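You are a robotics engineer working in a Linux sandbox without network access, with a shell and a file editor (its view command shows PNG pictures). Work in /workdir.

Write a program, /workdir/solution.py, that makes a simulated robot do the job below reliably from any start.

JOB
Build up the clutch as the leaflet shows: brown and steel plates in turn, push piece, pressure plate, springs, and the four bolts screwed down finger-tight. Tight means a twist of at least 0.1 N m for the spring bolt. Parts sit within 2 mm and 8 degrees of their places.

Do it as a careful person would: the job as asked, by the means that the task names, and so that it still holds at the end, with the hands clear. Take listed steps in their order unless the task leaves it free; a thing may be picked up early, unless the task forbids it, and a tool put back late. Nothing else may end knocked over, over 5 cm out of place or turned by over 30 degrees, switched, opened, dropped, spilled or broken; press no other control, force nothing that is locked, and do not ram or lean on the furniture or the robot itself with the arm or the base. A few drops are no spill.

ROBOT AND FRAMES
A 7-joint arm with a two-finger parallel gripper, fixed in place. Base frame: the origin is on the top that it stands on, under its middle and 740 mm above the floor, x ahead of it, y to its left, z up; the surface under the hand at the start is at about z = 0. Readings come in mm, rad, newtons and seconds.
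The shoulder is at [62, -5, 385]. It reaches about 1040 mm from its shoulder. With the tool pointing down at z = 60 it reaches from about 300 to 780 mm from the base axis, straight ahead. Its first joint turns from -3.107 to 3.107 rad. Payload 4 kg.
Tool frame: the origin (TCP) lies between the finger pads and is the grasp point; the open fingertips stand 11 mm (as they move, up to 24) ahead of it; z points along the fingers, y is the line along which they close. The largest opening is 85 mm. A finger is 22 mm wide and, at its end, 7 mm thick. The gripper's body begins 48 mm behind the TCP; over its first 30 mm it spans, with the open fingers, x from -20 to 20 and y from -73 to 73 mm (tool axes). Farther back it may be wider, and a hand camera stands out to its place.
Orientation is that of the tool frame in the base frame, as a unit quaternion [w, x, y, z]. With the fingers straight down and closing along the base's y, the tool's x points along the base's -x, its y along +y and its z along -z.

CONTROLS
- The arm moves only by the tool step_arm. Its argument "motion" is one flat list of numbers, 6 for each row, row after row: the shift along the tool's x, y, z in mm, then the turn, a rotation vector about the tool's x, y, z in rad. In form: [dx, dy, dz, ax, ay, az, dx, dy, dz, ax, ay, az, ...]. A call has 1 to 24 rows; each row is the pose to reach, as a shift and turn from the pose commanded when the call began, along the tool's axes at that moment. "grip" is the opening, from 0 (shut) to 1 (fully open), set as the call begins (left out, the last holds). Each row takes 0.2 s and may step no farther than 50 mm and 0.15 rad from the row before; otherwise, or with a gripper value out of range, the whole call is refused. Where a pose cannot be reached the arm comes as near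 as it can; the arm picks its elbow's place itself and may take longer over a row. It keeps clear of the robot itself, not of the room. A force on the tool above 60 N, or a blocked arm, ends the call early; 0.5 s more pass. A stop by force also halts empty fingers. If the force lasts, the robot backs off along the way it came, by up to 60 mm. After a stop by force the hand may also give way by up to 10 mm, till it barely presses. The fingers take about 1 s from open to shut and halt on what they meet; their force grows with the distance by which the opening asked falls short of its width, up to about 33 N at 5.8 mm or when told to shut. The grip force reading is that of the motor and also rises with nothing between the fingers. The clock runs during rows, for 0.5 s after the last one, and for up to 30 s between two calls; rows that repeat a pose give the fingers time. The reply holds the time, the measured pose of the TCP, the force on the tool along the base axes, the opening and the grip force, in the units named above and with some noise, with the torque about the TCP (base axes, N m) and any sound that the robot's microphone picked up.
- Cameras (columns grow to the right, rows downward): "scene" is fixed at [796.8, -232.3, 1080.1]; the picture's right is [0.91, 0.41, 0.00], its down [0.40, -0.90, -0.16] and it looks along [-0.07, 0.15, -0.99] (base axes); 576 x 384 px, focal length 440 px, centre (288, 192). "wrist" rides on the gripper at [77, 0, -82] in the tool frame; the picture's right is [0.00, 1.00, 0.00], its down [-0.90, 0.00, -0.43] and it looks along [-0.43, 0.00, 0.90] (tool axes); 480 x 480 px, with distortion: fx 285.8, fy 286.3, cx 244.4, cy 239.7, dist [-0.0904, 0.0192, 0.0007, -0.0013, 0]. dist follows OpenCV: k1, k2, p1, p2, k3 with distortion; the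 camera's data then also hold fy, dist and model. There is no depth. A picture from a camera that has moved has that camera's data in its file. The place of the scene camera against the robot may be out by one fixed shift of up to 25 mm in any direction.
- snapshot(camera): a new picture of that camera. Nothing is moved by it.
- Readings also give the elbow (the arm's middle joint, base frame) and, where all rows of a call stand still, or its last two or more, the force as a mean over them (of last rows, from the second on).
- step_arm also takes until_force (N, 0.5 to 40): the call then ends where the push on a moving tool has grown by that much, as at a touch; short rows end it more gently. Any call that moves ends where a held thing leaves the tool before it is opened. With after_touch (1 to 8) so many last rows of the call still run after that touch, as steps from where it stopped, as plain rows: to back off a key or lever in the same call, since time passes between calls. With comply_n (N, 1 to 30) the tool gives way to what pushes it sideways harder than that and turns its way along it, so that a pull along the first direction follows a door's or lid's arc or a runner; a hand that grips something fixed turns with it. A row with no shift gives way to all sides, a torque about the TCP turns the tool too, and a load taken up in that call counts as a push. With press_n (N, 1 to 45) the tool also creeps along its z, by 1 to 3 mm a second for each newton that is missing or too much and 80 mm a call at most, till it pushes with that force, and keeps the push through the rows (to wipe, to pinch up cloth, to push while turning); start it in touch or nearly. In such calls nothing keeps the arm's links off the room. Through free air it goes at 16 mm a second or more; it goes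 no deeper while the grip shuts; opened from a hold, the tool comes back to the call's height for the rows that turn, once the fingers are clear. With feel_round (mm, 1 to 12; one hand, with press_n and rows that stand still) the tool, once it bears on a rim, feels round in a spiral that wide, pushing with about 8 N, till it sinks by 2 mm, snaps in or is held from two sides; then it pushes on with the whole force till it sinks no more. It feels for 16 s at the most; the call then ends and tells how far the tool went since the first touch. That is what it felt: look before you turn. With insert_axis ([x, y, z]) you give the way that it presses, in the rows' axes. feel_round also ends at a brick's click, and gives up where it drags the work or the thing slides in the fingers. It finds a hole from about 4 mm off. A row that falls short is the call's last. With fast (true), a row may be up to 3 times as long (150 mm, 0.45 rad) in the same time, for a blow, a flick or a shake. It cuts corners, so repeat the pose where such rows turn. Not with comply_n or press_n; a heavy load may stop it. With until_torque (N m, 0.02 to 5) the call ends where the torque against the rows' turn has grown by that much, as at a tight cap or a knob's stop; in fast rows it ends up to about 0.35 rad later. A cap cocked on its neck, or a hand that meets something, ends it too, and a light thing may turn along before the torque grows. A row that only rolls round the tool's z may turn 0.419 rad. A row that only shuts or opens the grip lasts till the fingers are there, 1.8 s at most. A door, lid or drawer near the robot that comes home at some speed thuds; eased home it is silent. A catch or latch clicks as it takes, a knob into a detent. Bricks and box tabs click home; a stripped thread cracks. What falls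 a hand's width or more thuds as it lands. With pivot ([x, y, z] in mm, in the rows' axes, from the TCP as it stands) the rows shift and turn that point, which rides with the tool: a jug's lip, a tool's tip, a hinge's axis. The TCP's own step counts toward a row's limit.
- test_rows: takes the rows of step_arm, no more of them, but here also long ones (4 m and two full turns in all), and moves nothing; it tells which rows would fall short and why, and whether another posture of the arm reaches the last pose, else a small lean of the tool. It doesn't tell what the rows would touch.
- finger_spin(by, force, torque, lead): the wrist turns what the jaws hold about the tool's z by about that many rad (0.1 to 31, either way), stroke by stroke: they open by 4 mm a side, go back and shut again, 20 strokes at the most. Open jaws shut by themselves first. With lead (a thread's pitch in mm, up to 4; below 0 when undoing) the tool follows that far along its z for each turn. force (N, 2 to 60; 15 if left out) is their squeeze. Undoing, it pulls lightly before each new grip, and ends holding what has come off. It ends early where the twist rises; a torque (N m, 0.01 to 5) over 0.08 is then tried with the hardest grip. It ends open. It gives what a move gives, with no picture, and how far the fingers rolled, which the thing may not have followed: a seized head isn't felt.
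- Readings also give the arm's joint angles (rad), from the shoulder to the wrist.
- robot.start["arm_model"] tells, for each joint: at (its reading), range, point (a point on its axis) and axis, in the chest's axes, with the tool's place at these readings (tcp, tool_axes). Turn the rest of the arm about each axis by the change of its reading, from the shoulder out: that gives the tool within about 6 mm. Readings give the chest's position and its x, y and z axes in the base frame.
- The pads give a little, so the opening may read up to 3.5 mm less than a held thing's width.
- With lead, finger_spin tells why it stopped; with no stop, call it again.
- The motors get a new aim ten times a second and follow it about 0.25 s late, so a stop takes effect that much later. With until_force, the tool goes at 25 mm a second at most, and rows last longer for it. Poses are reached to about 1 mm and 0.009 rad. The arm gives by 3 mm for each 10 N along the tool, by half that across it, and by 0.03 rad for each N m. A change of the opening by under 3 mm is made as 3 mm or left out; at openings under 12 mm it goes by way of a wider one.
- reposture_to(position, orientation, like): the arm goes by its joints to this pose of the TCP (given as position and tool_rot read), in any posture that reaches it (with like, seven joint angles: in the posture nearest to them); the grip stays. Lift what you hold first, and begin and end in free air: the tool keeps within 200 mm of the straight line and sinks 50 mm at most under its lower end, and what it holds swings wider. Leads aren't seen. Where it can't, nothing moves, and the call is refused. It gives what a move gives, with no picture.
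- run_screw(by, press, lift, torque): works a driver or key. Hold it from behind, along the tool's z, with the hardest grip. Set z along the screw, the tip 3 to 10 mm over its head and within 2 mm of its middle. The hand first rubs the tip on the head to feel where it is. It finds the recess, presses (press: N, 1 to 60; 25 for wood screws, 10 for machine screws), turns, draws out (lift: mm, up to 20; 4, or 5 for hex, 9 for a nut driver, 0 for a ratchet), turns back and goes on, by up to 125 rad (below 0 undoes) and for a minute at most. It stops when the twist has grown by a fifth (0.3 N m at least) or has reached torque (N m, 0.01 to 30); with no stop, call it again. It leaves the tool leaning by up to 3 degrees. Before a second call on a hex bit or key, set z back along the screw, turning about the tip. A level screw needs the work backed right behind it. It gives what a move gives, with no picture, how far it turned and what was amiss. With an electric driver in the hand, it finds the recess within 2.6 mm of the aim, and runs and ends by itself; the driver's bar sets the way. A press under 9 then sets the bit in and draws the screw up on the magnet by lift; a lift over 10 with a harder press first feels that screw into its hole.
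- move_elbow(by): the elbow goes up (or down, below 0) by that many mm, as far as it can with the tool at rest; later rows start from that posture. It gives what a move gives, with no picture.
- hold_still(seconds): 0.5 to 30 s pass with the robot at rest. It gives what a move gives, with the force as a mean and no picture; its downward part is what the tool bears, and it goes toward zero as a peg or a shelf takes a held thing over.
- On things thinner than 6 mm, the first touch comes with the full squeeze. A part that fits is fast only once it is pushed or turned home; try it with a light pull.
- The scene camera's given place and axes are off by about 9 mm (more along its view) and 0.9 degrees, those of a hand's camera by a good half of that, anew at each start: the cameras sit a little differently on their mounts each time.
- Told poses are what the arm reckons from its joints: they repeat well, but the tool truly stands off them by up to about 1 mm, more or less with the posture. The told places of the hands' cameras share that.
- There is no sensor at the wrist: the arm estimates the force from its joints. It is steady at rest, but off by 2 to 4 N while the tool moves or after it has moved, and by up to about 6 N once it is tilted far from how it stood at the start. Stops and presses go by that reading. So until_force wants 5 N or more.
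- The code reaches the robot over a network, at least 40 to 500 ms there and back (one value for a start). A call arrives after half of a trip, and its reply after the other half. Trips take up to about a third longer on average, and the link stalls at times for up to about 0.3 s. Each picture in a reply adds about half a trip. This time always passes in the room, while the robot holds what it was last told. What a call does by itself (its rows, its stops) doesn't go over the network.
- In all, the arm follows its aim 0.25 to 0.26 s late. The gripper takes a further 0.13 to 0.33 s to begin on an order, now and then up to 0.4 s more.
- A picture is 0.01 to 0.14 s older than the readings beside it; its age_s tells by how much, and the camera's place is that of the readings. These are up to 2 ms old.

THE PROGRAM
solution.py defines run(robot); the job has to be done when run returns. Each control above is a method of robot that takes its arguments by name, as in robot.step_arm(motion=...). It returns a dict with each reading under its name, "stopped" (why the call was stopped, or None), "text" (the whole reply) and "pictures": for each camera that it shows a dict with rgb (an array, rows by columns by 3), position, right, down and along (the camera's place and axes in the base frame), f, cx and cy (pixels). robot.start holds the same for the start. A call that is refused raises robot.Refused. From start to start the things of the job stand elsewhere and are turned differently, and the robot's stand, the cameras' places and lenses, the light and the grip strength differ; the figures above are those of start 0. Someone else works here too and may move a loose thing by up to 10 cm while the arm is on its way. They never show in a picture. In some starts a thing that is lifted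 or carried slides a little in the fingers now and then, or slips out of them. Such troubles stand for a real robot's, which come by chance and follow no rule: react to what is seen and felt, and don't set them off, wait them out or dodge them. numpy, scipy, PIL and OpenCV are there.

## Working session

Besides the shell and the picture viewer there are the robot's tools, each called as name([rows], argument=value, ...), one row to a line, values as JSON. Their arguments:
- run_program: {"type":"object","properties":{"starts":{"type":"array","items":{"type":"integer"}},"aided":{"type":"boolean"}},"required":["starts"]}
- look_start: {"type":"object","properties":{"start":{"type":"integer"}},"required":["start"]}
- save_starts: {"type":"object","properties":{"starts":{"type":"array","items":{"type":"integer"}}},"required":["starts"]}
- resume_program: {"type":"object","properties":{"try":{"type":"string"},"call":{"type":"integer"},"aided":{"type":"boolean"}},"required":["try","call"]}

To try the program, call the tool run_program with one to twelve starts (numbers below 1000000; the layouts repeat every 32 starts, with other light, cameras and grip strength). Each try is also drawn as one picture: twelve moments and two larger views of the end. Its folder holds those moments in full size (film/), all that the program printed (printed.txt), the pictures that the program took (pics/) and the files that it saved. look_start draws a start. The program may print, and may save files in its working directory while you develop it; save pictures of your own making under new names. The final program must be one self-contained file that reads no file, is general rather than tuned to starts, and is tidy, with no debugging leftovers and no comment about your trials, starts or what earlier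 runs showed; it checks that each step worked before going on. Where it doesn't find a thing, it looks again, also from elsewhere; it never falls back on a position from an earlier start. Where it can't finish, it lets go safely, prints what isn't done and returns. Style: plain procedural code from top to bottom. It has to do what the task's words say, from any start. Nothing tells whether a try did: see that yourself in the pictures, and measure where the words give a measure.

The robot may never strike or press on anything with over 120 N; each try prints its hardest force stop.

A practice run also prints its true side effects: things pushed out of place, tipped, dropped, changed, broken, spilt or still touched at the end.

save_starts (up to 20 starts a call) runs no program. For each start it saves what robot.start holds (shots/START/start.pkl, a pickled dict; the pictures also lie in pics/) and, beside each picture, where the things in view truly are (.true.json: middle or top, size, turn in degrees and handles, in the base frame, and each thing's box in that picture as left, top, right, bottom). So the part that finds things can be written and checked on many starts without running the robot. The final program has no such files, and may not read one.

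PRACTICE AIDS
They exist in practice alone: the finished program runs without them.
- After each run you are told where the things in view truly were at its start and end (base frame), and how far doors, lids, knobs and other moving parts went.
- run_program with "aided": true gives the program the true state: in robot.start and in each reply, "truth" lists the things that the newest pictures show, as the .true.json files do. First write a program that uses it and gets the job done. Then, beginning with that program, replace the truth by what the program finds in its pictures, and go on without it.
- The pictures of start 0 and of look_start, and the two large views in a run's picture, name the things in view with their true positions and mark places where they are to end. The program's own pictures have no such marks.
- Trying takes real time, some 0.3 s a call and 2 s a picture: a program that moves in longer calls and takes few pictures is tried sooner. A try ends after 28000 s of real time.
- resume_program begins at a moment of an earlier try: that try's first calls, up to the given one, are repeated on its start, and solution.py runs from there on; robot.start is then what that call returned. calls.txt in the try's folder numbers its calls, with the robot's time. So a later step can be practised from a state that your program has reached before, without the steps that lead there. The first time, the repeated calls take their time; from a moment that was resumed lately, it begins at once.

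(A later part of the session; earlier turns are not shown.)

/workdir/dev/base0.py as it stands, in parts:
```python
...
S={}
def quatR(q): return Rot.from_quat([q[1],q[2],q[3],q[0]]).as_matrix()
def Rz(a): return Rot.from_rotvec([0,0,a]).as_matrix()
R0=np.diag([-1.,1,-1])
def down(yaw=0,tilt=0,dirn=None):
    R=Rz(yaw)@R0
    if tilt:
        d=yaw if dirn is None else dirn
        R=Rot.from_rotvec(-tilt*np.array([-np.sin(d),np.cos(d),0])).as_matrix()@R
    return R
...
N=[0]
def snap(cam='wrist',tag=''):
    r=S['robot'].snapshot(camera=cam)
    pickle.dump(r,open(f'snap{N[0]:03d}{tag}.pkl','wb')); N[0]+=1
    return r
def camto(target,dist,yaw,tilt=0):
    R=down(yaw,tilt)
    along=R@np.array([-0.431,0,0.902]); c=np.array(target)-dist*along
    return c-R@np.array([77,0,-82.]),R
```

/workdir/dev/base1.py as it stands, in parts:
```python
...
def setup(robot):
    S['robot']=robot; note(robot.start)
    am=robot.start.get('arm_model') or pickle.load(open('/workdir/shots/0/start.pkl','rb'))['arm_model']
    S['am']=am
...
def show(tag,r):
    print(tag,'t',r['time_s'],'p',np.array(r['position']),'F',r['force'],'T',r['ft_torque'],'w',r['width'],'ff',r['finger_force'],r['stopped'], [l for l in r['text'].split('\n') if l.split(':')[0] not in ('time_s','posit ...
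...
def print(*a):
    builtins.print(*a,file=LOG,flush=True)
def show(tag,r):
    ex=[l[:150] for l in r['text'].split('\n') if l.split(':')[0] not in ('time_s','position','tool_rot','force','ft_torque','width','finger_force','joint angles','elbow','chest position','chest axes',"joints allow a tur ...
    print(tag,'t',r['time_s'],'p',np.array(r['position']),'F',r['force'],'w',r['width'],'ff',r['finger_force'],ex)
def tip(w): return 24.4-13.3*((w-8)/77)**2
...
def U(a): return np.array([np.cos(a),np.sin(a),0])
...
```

```bash
cd /workdir; cat > dev/base2.py <<'EOF'
exec(open('/workdir/dev/base1.py').read())
def note(r,free=True):
    S['r']=r; p=np.array(r['position']); R=quatR(r['tool_rot']); S['p']=p; S['R']=R
    if r.get('stopped'): show('   STOP',r)
    if 'cp' not in S or r.get('stopped') or np.linalg.norm(p-S['cp'])>8: S['cp']=p.copy(); S['cR']=R.copy()
    elif free:
        S['cp']=S['cp']+.3*(p-S['cp']); S['cR']=Rot.from_rotvec(.3*Rot.from_matrix(R@S['cR'].T).as_rotvec()).as_matrix()@S['cR']
    return r
def move(p,R=None,grip=None,step=45,astep=0.14,hold=0,free=True,**kw):
    rb=S['robot']; p=np.array(p,float); R=S['cR'] if R is None else R
    while True:
        d=S['cR'].T@(p-S['cp']); w=Rot.from_matrix(S['cR'].T@R).as_rotvec()
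        n=int(max(1,np.ceil(np.linalg.norm(d)/step),np.ceil(np.linalg.norm(w)/astep)))
        m=min(n,24-hold)
        rows=[np.r_[d,w]*(i+1)/n for i in range(m)]
        rows+= [rows[-1]]*hold
        a=dict(kw)
        if grip is not None: a['grip']=grip
        r=rb.step_arm(motion=[float(x) for x in np.ravel(rows)],**a)
        S['cp']=S['cp']+S['cR']@rows[-1][:3]; S['cR']=S['cR']@Rot.from_rotvec(rows[-1][3:]).as_matrix()
        note(r,free)
        if m==n or r['stopped']: return r
def grip(w,n=1): return move(S['cp'],grip=min(1,max(0,w)/85),hold=n-1,free=False)
_go=go
def go(p,R):
    r=_go(p,R)
    if r is None: return move(p,R)
    if not r['stopped']: S['cp']=np.array(p,float); S['cR']=R.copy()
    return r
def downto(z,f=6,step=2): 
    p=S['cp'].copy(); p[2]=z
    return move(p,until_force=f,step=step,free=False)
def tr(i,name=''):
    t=[t for t in snap()['truth'] if name in t['name']]
    if not t: print('   none'); return
    t=min(t,key=lambda t:np.linalg.norm(np.array(t['centre'])-i))
    print('   ',N[0]-1,t['name'],t['centre'],'yaw',t['yaw'],'tilt',t['tilt'],t['foot_top_z'],'tcp',S['p'],'w',S['r']['width'],'F',S['r']['force'])
    return t
def lean(yaw,t):
    return Rz(yaw)@R0@Rot.from_rotvec([0,t,0]).as_matrix()
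EOF
cat > solution.py <<'EOF'
exec(open('/workdir/dev/base2.py').read())
B=np.array([650,110,0.]); D=np.radians
def overview():
    p,R=camto(B+[0,0,60],170,np.pi,-0.44); move(S['cp']+[0,0,50]); go(p+[0,0,30],R); snap(tag='top')
def ring(C,ang,kind,w,rm,flip,tilt,tgt,depth):
    C=np.array(C,float); ang=D(ang); tgt=D(tgt); top=25 if kind=='friction' else 24
    R=down(ang+flip*np.pi/2,-D(tilt))
    low=tip(w)*np.cos(D(tilt))+11*np.sin(D(tilt))
    corner=R@[-11,0,tip(w)] if tilt else R@[0,0,tip(w)]
    g=C+rm*U(ang)-corner*[1,1,0]+[0,0,22-depth+low]
    print('== ring',C,kind,'tilt',tilt,'depth',depth,'R z',R[:,2])
    go(g+[0,0,110],R); move(g+[0,0,35],R,grip=(w+7)/85); snap(tag='hover'); move(g+[0,0,14]); downto(g[2],8,4)
    show('grip',grip(0,2)); move(g+[0,0,125],step=25); tr(C+[0,0,140],kind)
    Q=Rz(tgt-ang); g2=B+Q@(g-C); g2[2]=72.7+low
    move(g2+[0,0,45],Q@R,step=30); tr(B+[0,0,120],kind)
    move(g2+[0,0,8],Q@R,step=15); downto(g2[2],6,2); tr(B+[0,0,80],kind)
    grip(w+5,3); move(S['cp']+[0,0,50],step=20); 
    r=snap('scene'); print([(t['centre'],t['yaw'],t['tilt']) for t in r['truth'] if abs(t['centre'][0]-650)<20 and abs(t['centre'][1]-110)<20])
    overview()
def run(robot):
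    setup(robot); note(robot.start)
    c=robot.start['pictures']['scene']; print(c['position'],c['along'])
    go([560,0,250],down(np.pi))
    ring([470,-38,0],90,'friction',21,51,1,0,90,7)
    ring([830,-38,0],82,'steel',18,44.5,1,15,90,7)
    ring([470,118,0],73,'friction',21,51,1,0,90,3)
    ring([980,-38,0],96,'steel',18,44.5,1,42,90,8)
    ring([320,-38,0],104,'friction',21,51,1,0,180,7)
    ring([980,118,0],-85,'steel',16,45.5,-1,42,-75,8)
    ring([320,118,0],87,'friction',21,51,1,0,90,7)
EOF
cp solution.py dev/exp_rings.py
```

```text
(no output)
```

run_program(starts=[3], aided=true)

```text
start 3: the program ran to its end; ended at 204 s after 134 calls; force stops 0; side effects: none; picture: runs/009_start3/film.png
truly, at the start (base frame, mm): friction plate middle [470.0, -38.0, 24.0], turned 0.0 degrees; steel clutch plate middle [830.0, -38.0, 23.0], turned 7.0 degrees; friction plate middle [320.0, -38.0, 24.0], turned 14.0 degrees; steel clutch plate middle [980.0, -38.0, 23.0], turned 21.0 degrees; friction plate middle [470.0, 118.0, 24.0], turned 28.0 degrees; steel clutch plate middle [980.0, 118.0, 23.0], turned 35.0 degrees; friction plate middle [320.0, 118.0, 24.0], turned 42.0 degrees; brass push piece middle [650.0, 0.0, 31.0], turned 0.0 degrees; pressure plate middle [830.0, 118.0, 34.0], turned 0.0 degrees; clutch spring middle [575.0, -42.0, 25.0], turned 0.0 degrees; clutch spring middle [625.0, -42.0, 25.0], turned 50.0 degrees; clutch spring middle [675.0, -42.0, 25.0], turned 100.0 degrees; clutch spring middle [725.0, -42.0, 25.0], turned 150.0 degrees; spring bolt middle [696.0, -138.0, 13.0], turned 61.0 degrees; spring bolt middle [478.0, -127.0, 13.0], turned -120.0 degrees; spring bolt middle [670.0, -95.0,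 27.0], turned 0.0 degrees
truly, at the end (base frame, mm): friction plate middle [650.0, 109.0, 48.0], turned 0.0 degrees; steel clutch plate middle [651.0, 109.0, 69.0], turned 16.0 degrees; friction plate middle [650.0, 110.0, 78.0], turned 90.0 degrees; steel clutch plate middle [650.0, 111.0, 75.0], turned 14.0 degrees; friction plate middle [650.0, 111.0, 72.0], turned 45.0 degrees; steel clutch plate middle [649.0, 109.0, 80.0], turned 45.0 degrees; friction plate middle [649.0, 110.0, 83.0], turned 44.0 degrees; brass push piece middle [650.0, 0.0, 31.0], turned 0.0 degrees; pressure plate middle [830.0, 118.0, 34.0], turned 0.0 degrees; clutch spring middle [575.0, -42.0, 25.0], turned 0.0 degrees; clutch spring middle [625.0, -42.0, 25.0], turned 50.0 degrees; clutch spring middle [675.0, -42.0, 25.0], turned 100.0 degrees; clutch spring middle [725.0, -42.0, 25.0], turned 150.0 degrees; spring bolt middle [696.0, -138.0, 13.0], turned 61.0 degrees; spring bolt middle [478.0, -127.0, 13.0], turned -120.0 degrees; spring bolt middle [670.0, -95.0, 27.0], turned 0.0 degrees
```

```bash
cd /workdir; R=$(ls -d runs/* | tail -1); echo $R; cut -c1-200 $R/log.txt | grep -v '^go'; ls $R/*.pkl | xargs -n1 basename | tr '\n' ' '
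```

```text
runs/009_start3
[ 708.7 -196.6 1088.3] [-0.03  0.13 -0.99]
== ring [470. -38.   0.] friction tilt 0 depth 7 R z [ 0.  0. -1.]
grip t 16.4 p [470.   13.2  39.5] F [-0.8, -1.0, -0.4] w 21.2 ff 35.8 []
    1 friction plate [469.0, -38.0, 148.0] yaw 0.0 tilt 0 [146.0, 150.0] tcp [469.2  13.1 164.1] w 21.2 F [0.2, 0.1, -1.5]
    2 friction plate [650.0, 110.0, 126.0] yaw 0.0 tilt 0 [124.0, 129.0] tcp [650.  161.6 142. ] w 21.2 F [-0.1, 0.5, 0.7]
    3 friction plate [650.0, 110.0, 81.0] yaw 0.0 tilt 0 [79.0, 83.0] tcp [649.9 160.6  96.5] w 21.2 F [-0.2, 1.4, -0.4]
[([650.0, 109.0, 48.0], 0.0, 0)]
== ring [830. -38.   0.] steel tilt 15 depth 7 R z [ 0.26 -0.04 -0.97]
   STOP t 42.4 p [841.1   5.6  47.4] F [0.2, 0.6, -0.1] w 26.0 ff 0.0 ["stopped in row 4: the force on the tool changed by as much as was asked; the commanded pose now lies on the row's line, as far a
grip t 44.1 p [840.1   5.1  47.4] F [1.3, -1.0, 0.0] w 14.5 ff 35.4 []
    7 steel clutch plate [830.0, -39.0, 142.0] yaw 7.0 tilt 0 [141.0, 144.0] tcp [840.    4.5 166.2] w 14.5 F [0.5, 1.3, -1.7]
    8 steel clutch plate [650.0, 109.0, 120.0] yaw 15.0 tilt 0 [118.0, 122.0] tcp [654.  153.2 145.2] w 14.5 F [1.3, -1.1, -2.1]
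    9 steel clutch plate [650.0, 110.0, 75.0] yaw 15.0 tilt 0 [73.0, 76.0] tcp [654.3 154.   98.9] w 14.5 F [0.9, 0.4, -0.4]
[([650.0, 109.0, 48.0], 0.0, 0), ([650.0, 109.0, 69.0], 15.0, 0)]
== ring [470. 118.   0.] friction tilt 0 depth 3 R z [ 0.  0. -1.]
grip t 69.4 p [483.7 165.4  43.9] F [-0.1, -0.4, 4.0] w 21.2 ff 36.0 []
    13 friction plate [470.0, 118.0, 148.0] yaw 28.0 tilt 0 [146.0, 149.0] tcp [485.1 166.5 168.2] w 21.2 F [-0.5, -1.0, -0.3]
    14 friction plate [650.0, 110.0, 122.0] yaw 45.0 tilt 0 [120.0, 123.0] tcp [650.2 161.  141.6] w 21.2 F [-0.1, -0.5, -0.1]
    15 friction plate [650.0, 110.0, 77.0] yaw 45.0 tilt 0 [75.0, 79.0] tcp [649.9 161.2  97. ] w 21.2 F [0.4, 1.0, -1.4]
[([650.0, 109.0, 48.0], 0.0, 0), ([650.0, 109.0, 69.0], 15.0, 0), ([650.0, 111.0, 72.0], 45.0, 0)]
== ring [980. -38.   0.] steel tilt 42 depth 8 R z [ 0.67  0.07 -0.74]
grip t 96.8 p [968.2   3.6  40.1] F [1.5, -0.6, 1.2] w 14.5 ff 35.6 []
    19 steel clutch plate [979.0, -38.0, 147.0] yaw 21.0 tilt 0 [145.0, 148.0] tcp [967.    5.8 163.4] w 14.5 F [0.7, 2.1, -2.7]
    20 steel clutch plate [650.0, 111.0, 125.0] yaw 15.0 tilt 0 [124.0, 127.0] tcp [642.  155.  142.5] w 14.5 F [1.7, 1.0, -2.4]
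    21 steel clutch plate [650.0, 111.0, 81.0] yaw 15.0 tilt 0 [80.0, 83.0] tcp [642.3 155.7  98.4] w 14.5 F [0.8, 2.0, 1.5]
[([650.0, 109.0, 48.0], 0.0, 0), ([651.0, 109.0, 69.0], 16.0, 0), ([650.0, 111.0, 75.0], 14.0, 0), ([650.0, 111.0, 72.0], 45.0, 0)]
== ring [320. -38.   0.] friction tilt 0 depth 7 R z [ 0.  0. -1.]
grip t 126.4 p [307.9  10.9  39.8] F [0.8, -1.0, 4.0] w 21.2 ff 35.3 []
    25 friction plate [320.0, -37.0, 148.0] yaw 14.0 tilt 0 [147.0, 150.0] tcp [307.6  12.  164.8] w 21.2 F [0.5, 0.7, -0.6]
    26 friction plate [649.0, 109.0, 126.0] yaw 90.0 tilt 0 [124.0, 128.0] tcp [599.4 109.4 141.7] w 21.2 F [-0.4, -0.4, -0.7]
   STOP t 135.6 p [599.2 109.7  99.4] F [0.0, 0.6, 0.2] w 21.2 ff 35.7 ["stopped in row 5: the force on the tool changed by as much as was asked; the commanded pose now lies on the row's line, as far 
    27 friction plate [649.0, 110.0, 83.0] yaw 90.0 tilt 0 [82.0, 85.0] tcp [599.2 109.7  99.4] w 21.2 F [0.0, 0.6, 0.2]
[([650.0, 109.0, 48.0], 0.0, 0), ([651.0, 109.0, 69.0], 16.0, 0), ([650.0, 110.0, 78.0], 90.0, 0), ([650.0, 111.0, 75.0], 14.0, 0), ([650.0, 111.0, 72.0], 45.0, 0)]
== ring [980. 118.   0.] steel tilt 42 depth 8 R z [ 0.67  0.06 -0.74]
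grip t 158.4 p [975.9  72.2  39.9] F [0.1, 2.5, 0.3] w 16.8 ff 35.6 []
    31 steel clutch plate [980.0, 118.0, 147.0] yaw 36.0 tilt 1 [145.0, 149.0] tcp [975.8  72.2 164.4] w 16.8 F [1.2, 1.4, -2.1]
    32 steel clutch plate [650.0, 110.0, 126.0] yaw 45.0 tilt 1 [124.0, 128.0] tcp [653.8  64.6 143.1] w 16.8 F [1.9, 1.8, -2.7]
   STOP t 167.3 p [653.3  63.8 100.5] F [0.1, -0.7, -3.4] w 16.8 ff 36.0 ["stopped in row 4: the force on the tool changed by as much as was asked; the commanded pose now lies on the row's line, as fa
    33 steel clutch plate [649.0, 109.0, 84.0] yaw 45.0 tilt 0 [82.0, 85.0] tcp [653.3  63.8 100.5] w 16.8 F [0.1, -0.7, -3.4]
[([650.0, 109.0, 48.0], 0.0, 0), ([651.0, 109.0, 69.0], 16.0, 0), ([650.0, 110.0, 78.0], 90.0, 0), ([650.0, 111.0, 75.0], 14.0, 0), ([650.0, 111.0, 72.0], 45.0, 0), ([649.0, 109.0, 80.0], 45.0, 0)]
== ring [320. 118.   0.] friction tilt 0 depth 7 R z [ 0.  0. -1.]
grip t 185.6 p [322.5 169.5  39.3] F [-0.2, 0.2, 0.0] w 21.2 ff 35.2 []
    37 friction plate [320.0, 118.0, 149.0] yaw 42.0 tilt 1 [146.0, 151.0] tcp [322.7 169.  164.4] w 21.2 F [-0.7, -0.3, -1.0]
    38 friction plate [650.0, 110.0, 126.0] yaw 45.0 tilt 0 [124.0, 128.0] tcp [650.1 160.4 141.3] w 21.2 F [-1.8, 0.4, 0.0]
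   STOP t 194.3 p [649.5 160.7 105.1] F [-0.5, 0.0, 0.8] w 21.2 ff 36.1 ["stopped in row 4: the force on the tool changed by as much as was asked; the commanded pose now lies on the row's line, as far
    39 friction plate [650.0, 110.0, 77.0] yaw 90.0 tilt 0 [76.0, 79.0] tcp [649.5 160.7 105.1] w 21.2 F [-0.5, 0.0, 0.8]
[([650.0, 109.0, 48.0], 0.0, 0), ([651.0, 109.0, 69.0], 16.0, 0), ([650.0, 110.0, 78.0], 90.0, 0), ([650.0, 111.0, 75.0], 14.0, 0), ([650.0, 111.0, 72.0], 45.0, 0), ([649.0, 109.0, 80.0], 45.0, 0), ([
snap000hover.pkl snap001.pkl snap002.pkl snap003.pkl snap004.pkl snap005top.pkl snap006hover.pkl snap007.pkl snap008.pkl snap009.pkl snap010.pkl snap011top.pkl snap012hover.pkl snap013.pkl snap014.pkl snap015.pkl snap016.pkl snap017top.pkl snap018hover.pkl snap019.pkl snap020.pkl snap021.pkl snap022.pkl snap023top.pkl snap024hover.pkl snap025.pkl snap026.pkl snap027.pkl snap028.pkl snap029top.pkl snap030hover.pkl snap031.pkl snap032.pkl snap033.pkl snap034.pkl snap035top.pkl snap036hover.pkl snap037.pkl snap038.pkl snap039.pkl snap040.pkl snap041top.pkl 
```

```bash
cd /workdir; ls; ls dev runs runs/009_start3; cat dev/base0.py dev/base1.py dev/base2.py dev/g.py dev/mont.py
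```

```text
dev
pics
runs
shots
solution.py
start0
v
dev:
base0.py
base1.py
base2.py
exp_rings.py
g.py
m0.npy
m1.py
m2.py
mont.py

runs:
003_start0
004_start0
005_start0
006_start0
007_start0
007_start3
007_start4
007_start6
008_start0
008_start10
008_start13
008_start14
008_start6
008_start7
009_start3

runs/009_start3:
calls.txt
film
film.png
log.txt
pics
printed.txt
snap000hover.pkl
snap001.pkl
snap002.pkl
snap003.pkl
snap004.pkl
snap005top.pkl
snap006hover.pkl
snap007.pkl
snap008.pkl
snap009.pkl
snap010.pkl
snap011top.pkl
snap012hover.pkl
snap013.pkl
snap014.pkl
snap015.pkl
snap016.pkl
snap017top.pkl
snap018hover.pkl
snap019.pkl
snap020.pkl
snap021.pkl
snap022.pkl
snap023top.pkl
snap024hover.pkl
snap025.pkl
snap026.pkl
snap027.pkl
snap028.pkl
snap029top.pkl
snap030hover.pkl
snap031.pkl
snap032.pkl
snap033.pkl
snap034.pkl
snap035top.pkl
snap036hover.pkl
snap037.pkl
snap038.pkl
snap039.pkl
snap040.pkl
snap041top.pkl
solution.py
import numpy as np, pickle, os, sys, time
from scipy.spatial.transform import Rotation as Rot
S={}
def quatR(q): return Rot.from_quat([q[1],q[2],q[3],q[0]]).as_matrix()
def Rz(a): return Rot.from_rotvec([0,0,a]).as_matrix()
R0=np.diag([-1.,1,-1])
def down(yaw=0,tilt=0,dirn=None):
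    R=Rz(yaw)@R0
    if tilt:
        d=yaw if dirn is None else dirn
        R=Rot.from_rotvec(-tilt*np.array([-np.sin(d),np.cos(d),0])).as_matrix()@R
    return R
def note(r):
    S['r']=r; S['p']=np.array(r['position']); S['R']=quatR(r['tool_rot']); return r
def move(p,R=None,grip=None,step=45,astep=0.14,hold=0,**kw):
    rb=S['robot']; p=np.array(p,float); R=S['R'] if R is None else R
    while True:
        d=S['R'].T@(p-S['p']); w=Rot.from_matrix(S['R'].T@R).as_rotvec()
        n=int(max(1,np.ceil(np.linalg.norm(d)/step),np.ceil(np.linalg.norm(w)/astep)))
        m=min(n,24-hold)
        rows=[np.r_[d,w]*(i+1)/n for i in range(m)]
        rows+= [rows[-1]]*hold
        a=dict(kw)
        if grip is not None: a['grip']=grip
        r=note(rb.step_arm(motion=[float(x) for x in np.ravel(rows)],**a))
        if m==n or r['stopped']: return r
N=[0]
def snap(cam='wrist',tag=''):
    r=S['robot'].snapshot(camera=cam)
    pickle.dump(r,open(f'snap{N[0]:03d}{tag}.pkl','wb')); N[0]+=1
    return r
def camto(target,dist,yaw,tilt=0):
    R=down(yaw,tilt)
    along=R@np.array([-0.431,0,0.902]); c=np.array(target)-dist*along
    return c-R@np.array([77,0,-82.]),R
exec(open('/workdir/dev/base0.py').read())
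np.set_printoptions(precision=2,suppress=True,linewidth=200)
def setup(robot):
    S['robot']=robot; note(robot.start)
    am=robot.start.get('arm_model') or pickle.load(open('/workdir/shots/0/start.pkl','rb'))['arm_model']
    S['am']=am
def fk(q):
    am=S['am']; R=np.eye(3); t=np.array([0,0,384.8]); pts=[];axs=[]
    for qi,a0,p,a in zip(q,am['at'],np.array(am['point']),np.array(am['axis'])):
        a=a/np.linalg.norm(a); pts.append(R@p+t); axs.append(R@a)
        Q=Rot.from_rotvec(a*(qi-a0)).as_matrix(); t=t+R@(p-Q@p); R=R@Q
    return R@np.array(am['tcp'])+t, R@np.array(am['tool_axes']).T, np.array(pts), np.array(axs)
def ik(p,R,q3=0.):
    p=np.array(p,float); w=p-309.5*R[:,2]
    q=np.array([np.arctan2(w[1],w[0]-60),.7,q3,1.3,0,1.1,0]); free=[0,1,3,4,5,6]
    _,Rq,_,_=fk(q); q[6]=(np.arctan2(R[1,0],R[0,0])-np.arctan2(Rq[1,0],Rq[0,0])+np.pi)%(2*np.pi)-np.pi
    for it in range(60):
        t,Rq,P,A=fk(q); e=np.r_[p-t,300*Rot.from_matrix(R@Rq.T).as_rotvec()]
        if np.linalg.norm(e)<.05: break
        J=np.r_[np.cross(A,t-P).T,300*A.T][:,free]
        d=np.linalg.solve(J.T@J+100*np.eye(6),J.T@e); q[free]+=d*min(1,.4/np.abs(d).max())
    q=(q+np.pi)%(2*np.pi)-np.pi
    rg=np.array(S['am']['range'])
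    return q if np.linalg.norm(e)<.5 and (q>rg[:,0]).all() and (q<rg[:,1]).all() else None
def Rq(R):
    x,y,z,w=Rot.from_matrix(R).as_quat(); return [float(w),float(x),float(y),float(z)]
def go(p,R):
    q=ik(p,R)
    if q is None:
        for q3 in (.5,-.5,1,-1):
            q=ik(p,R,q3)
            if q is not None: break
    if q is None: print('no ik',p); return None
    try: r=note(S['robot'].reposture_to(position=[float(x) for x in p],orientation=Rq(R),like=[float(x) for x in q]))
    except S['robot'].Refused as e: print('REFUSED',e); return None
    print('go t',r['time_s'],np.array(p),'err',S['p']-p,Rot.from_matrix(S['R']@R.T).as_rotvec()*1000,'q',np.array(r['joint angles']),'dq',np.abs(np.array(r['joint angles'])-q).max().round(2),r['stopped'])
    return r
def show(tag,r):
    print(tag,'t',r['time_s'],'p',np.array(r['position']),'F',r['force'],'T',r['ft_torque'],'w',r['width'],'ff',r['finger_force'],r['stopped'], [l for l in r['text'].split('\n') if l.split(':')[0] not in ('time_s','position','tool_rot','force','ft_torque','width','finger_force','joint angles','elbow','chest position','chest axes',"joints allow a turn about the tool's z of")])
def truth(*names):
    T=S['robot'].snapshot(camera='scene').get('truth',[])
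    for t in T:
        if any(n in t['name'] for n in names): print('   ',t['name'],t['centre'],'yaw',t['yaw'],'tilt',t['tilt'],t['foot_top_z'])
    return T
def touch(d,f=6,**kw):
    return move(S['p']+d,until_force=f,step=kw.pop('step',2),**kw)
import builtins
LOG=open('log.txt','a')
def print(*a):
    builtins.print(*a,file=LOG,flush=True)
def show(tag,r):
    ex=[l[:150] for l in r['text'].split('\n') if l.split(':')[0] not in ('time_s','position','tool_rot','force','ft_torque','width','finger_force','joint angles','elbow','chest position','chest axes',"joints allow a turn about the tool's z of",'mean force')]
    print(tag,'t',r['time_s'],'p',np.array(r['position']),'F',r['force'],'w',r['width'],'ff',r['finger_force'],ex)
def tip(w): return 24.4-13.3*((w-8)/77)**2
def settle(p,R,n=3,tol=.25):
    for i in range(n):
        e=S['p']-p; a=Rot.from_matrix(S['R']@R.T).as_rotvec()*1000
        print('   settle',e,a)
        if np.abs(e).max()<tol and np.abs(a).max()<3: break
        move(p,R)
def grip(w,n=1): return move(S['p'],grip=max(0,w)/85,hold=n-1)
def U(a): return np.array([np.cos(a),np.sin(a),0])
def tr(i):
    t=S['robot'].snapshot(camera='wrist')['truth']
    t=min(t,key=lambda t:np.linalg.norm(np.array(t['centre'][:2])-i[:2]))
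    print('   ',t['name'],t['centre'],'yaw',t['yaw'],'tilt',t['tilt'],t['foot_top_z'],'tcp',S['p'],'w',S['r']['width'])
    return t
exec(open('/workdir/dev/base1.py').read())
def note(r,free=True):
    S['r']=r; p=np.array(r['position']); R=quatR(r['tool_rot']); S['p']=p; S['R']=R
    if r.get('stopped'): show('   STOP',r)
    if 'cp' not in S or r.get('stopped') or np.linalg.norm(p-S['cp'])>8: S['cp']=p.copy(); S['cR']=R.copy()
    elif free:
        S['cp']=S['cp']+.3*(p-S['cp']); S['cR']=Rot.from_rotvec(.3*Rot.from_matrix(R@S['cR'].T).as_rotvec()).as_matrix()@S['cR']
    return r
def move(p,R=None,grip=None,step=45,astep=0.14,hold=0,free=True,**kw):
    rb=S['robot']; p=np.array(p,float); R=S['cR'] if R is None else R
    while True:
        d=S['cR'].T@(p-S['cp']); w=Rot.from_matrix(S['cR'].T@R).as_rotvec()
        n=int(max(1,np.ceil(np.linalg.norm(d)/step),np.ceil(np.linalg.norm(w)/astep)))
        m=min(n,24-hold)
        rows=[np.r_[d,w]*(i+1)/n for i in range(m)]
        rows+= [rows[-1]]*hold
        a=dict(kw)
        if grip is not None: a['grip']=grip
        r=rb.step_arm(motion=[float(x) for x in np.ravel(rows)],**a)
        S['cp']=S['cp']+S['cR']@rows[-1][:3]; S['cR']=S['cR']@Rot.from_rotvec(rows[-1][3:]).as_matrix()
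        note(r,free)
        if m==n or r['stopped']: return r
def grip(w,n=1): return move(S['cp'],grip=min(1,max(0,w)/85),hold=n-1,free=False)
_go=go
def go(p,R):
    r=_go(p,R)
    if r is None: return move(p,R)
    if not r['stopped']: S['cp']=np.array(p,float); S['cR']=R.copy()
    return r
def downto(z,f=6,step=2): 
    p=S['cp'].copy(); p[2]=z
    return move(p,until_force=f,step=step,free=False)
def tr(i,name=''):
    t=[t for t in snap()['truth'] if name in t['name']]
    if not t: print('   none'); return
    t=min(t,key=lambda t:np.linalg.norm(np.array(t['centre'])-i))
    print('   ',N[0]-1,t['name'],t['centre'],'yaw',t['yaw'],'tilt',t['tilt'],t['foot_top_z'],'tcp',S['p'],'w',S['r']['width'],'F',S['r']['force'])
    return t
def lean(yaw,t):
    return Rz(yaw)@R0@Rot.from_rotvec([0,t,0]).as_matrix()
import numpy as np, cv2, pickle, glob, json
from scipy.spatial.transform import Rotation as Rot
from scipy.optimize import least_squares
from scipy.ndimage import map_coordinates, gaussian_filter1d
from PIL import Image
import sys; sys.path.insert(0,'/workdir/dev')
from mont import mont
def loadpic(path):
    d=json.load(open(path[:-4]+'.json')); d={k:(np.array(v) if isinstance(v,list) else v) for k,v in d.items()}
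    d['rgb']=np.array(Image.open(path).convert('RGB')); return d
def cam(p,m=np.zeros(6)):
    R=np.array([p['right'],p['down'],p['along']]).T
    u,_,vt=np.linalg.svd(R); R=u@vt
    return np.array(p['position'])+R@m[:3], R@Rot.from_rotvec(m[3:]).as_matrix()
def proj(p,P,m=np.zeros(6)):
    c,R=cam(p,m); Q=(np.asarray(P,float)-c)@R
    x=Q[...,0]/Q[...,2]; y=Q[...,1]/Q[...,2]
    k1,k2,p1,p2,k3=p.get('dist',np.zeros(5)); r2=x*x+y*y; g=1+r2*(k1+r2*(k2+r2*k3))
    xd=x*g+2*p1*x*y+p2*(r2+2*x*x); yd=y*g+p1*(r2+2*y*y)+2*p2*x*y
    return np.stack([p['f']*xd+p['cx']-.5,p.get('fy',p['f'])*yd+p['cy']-.5],-1)
def ray(p,uv,m=np.zeros(6)):
    c,R=cam(p,m); K=np.array([[p['f'],0,p['cx']-.5],[0,p.get('fy',p['f']),p['cy']-.5],[0,0,1]])
    xy=cv2.undistortPoints(np.array(uv,float).reshape(-1,1,2),K,np.array(p.get('dist',np.zeros(5)))).reshape(-1,2)
    return c,np.c_[xy,np.ones(len(xy))]@R.T
def onplane(p,uv,z,m=np.zeros(6)):
    c,d=ray(p,uv,m); return c+d*((z-c[2])/d[:,2])[:,None]
def rect(p,c,half,res,m=np.zeros(6)):
    t=np.arange(-half,half+1e-6,res); X,Y=np.meshgrid(t,-t)
    uv=proj(p,np.stack([c[0]+X,c[1]+Y,0*X+c[2]],-1),m).astype(np.float32)
    return cv2.remap(p['rgb'],uv[...,0],uv[...,1],cv2.INTER_CUBIC)
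def circ(c,r,n=48,a0=0):
    a=a0+np.arange(n)*2*np.pi/n; N=np.c_[np.cos(a),np.sin(a),0*a]; return np.array(c)+r*N,N
def search(F,uv,nv,reach,sign):
    t=np.arange(-reach,reach+.01,.25); tv=nv[:,::-1]*[1,-1]
    pr=0
    for s in (-1,0,1):
        q=uv[:,None]+t[None,:,None]*nv[:,None]+s*tv[:,None]
        pr=pr+map_coordinates(F,[q[...,1],q[...,0]],order=1,mode='nearest')/3
    g=gaussian_filter1d(pr,3,axis=1,order=1)*4
    g=np.abs(g) if sign==0 else g*sign
    k=np.clip(g.argmax(1),1,len(t)-2); i=np.arange(len(k))
    a,b,c=g[i,k-1],g[i,k],g[i,k+1]
    return t[k]+.25*np.clip(.5*(a-c)/np.minimum(a-2*b+c,-1e-9),-1,1), b
def normals(p,P,N,m):
    T=np.cross([0,0,1],N); uv=proj(p,P,m); tv=proj(p,P+.1*T,m)-uv; tv/=np.linalg.norm(tv,axis=1)[:,None]
    nv=tv[:,::-1]*[1,-1]; nv*=np.sign(((proj(p,P+.1*N,m)-uv)*nv).sum(1))[:,None]
    return uv,nv
def draw(p,sets,m,scale=4,crop=None):
    im=cv2.resize(p['rgb'],None,fx=scale,fy=scale,interpolation=cv2.INTER_CUBIC)
    for P,col in sets:
        for u in proj(p,P,m):
            cv2.circle(im,tuple(int(round(((x+.5)*scale-.5)*16)) for x in u),16,col,-1,cv2.LINE_AA,4)
    if crop is not None: im=im[crop[1]*scale:crop[3]*scale,crop[0]*scale:crop[2]*scale]
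    return im
import sys
from PIL import Image
def mont(files,out,cols=2,scale=1.8,crop=None):
    ims=[Image.open(f).convert('RGB') if isinstance(f,str) else Image.fromarray(f) for f in files]
    if crop: ims=[i.crop(crop) for i in ims]
    ims=[i.resize((int(i.width*scale),int(i.height*scale)),Image.BICUBIC) for i in ims]
    w=max(i.width for i in ims);h=max(i.height for i in ims)
    W=Image.new('RGB',(w*cols,h*((len(ims)+cols-1)//cols)))
    for k,i in enumerate(ims): W.paste(i,((k%cols)*w,(k//cols)*h))
    W.save(out)
if __name__=='__main__':
    mont(sys.argv[4:],sys.argv[1],int(sys.argv[2]),float(sys.argv[3]))
```

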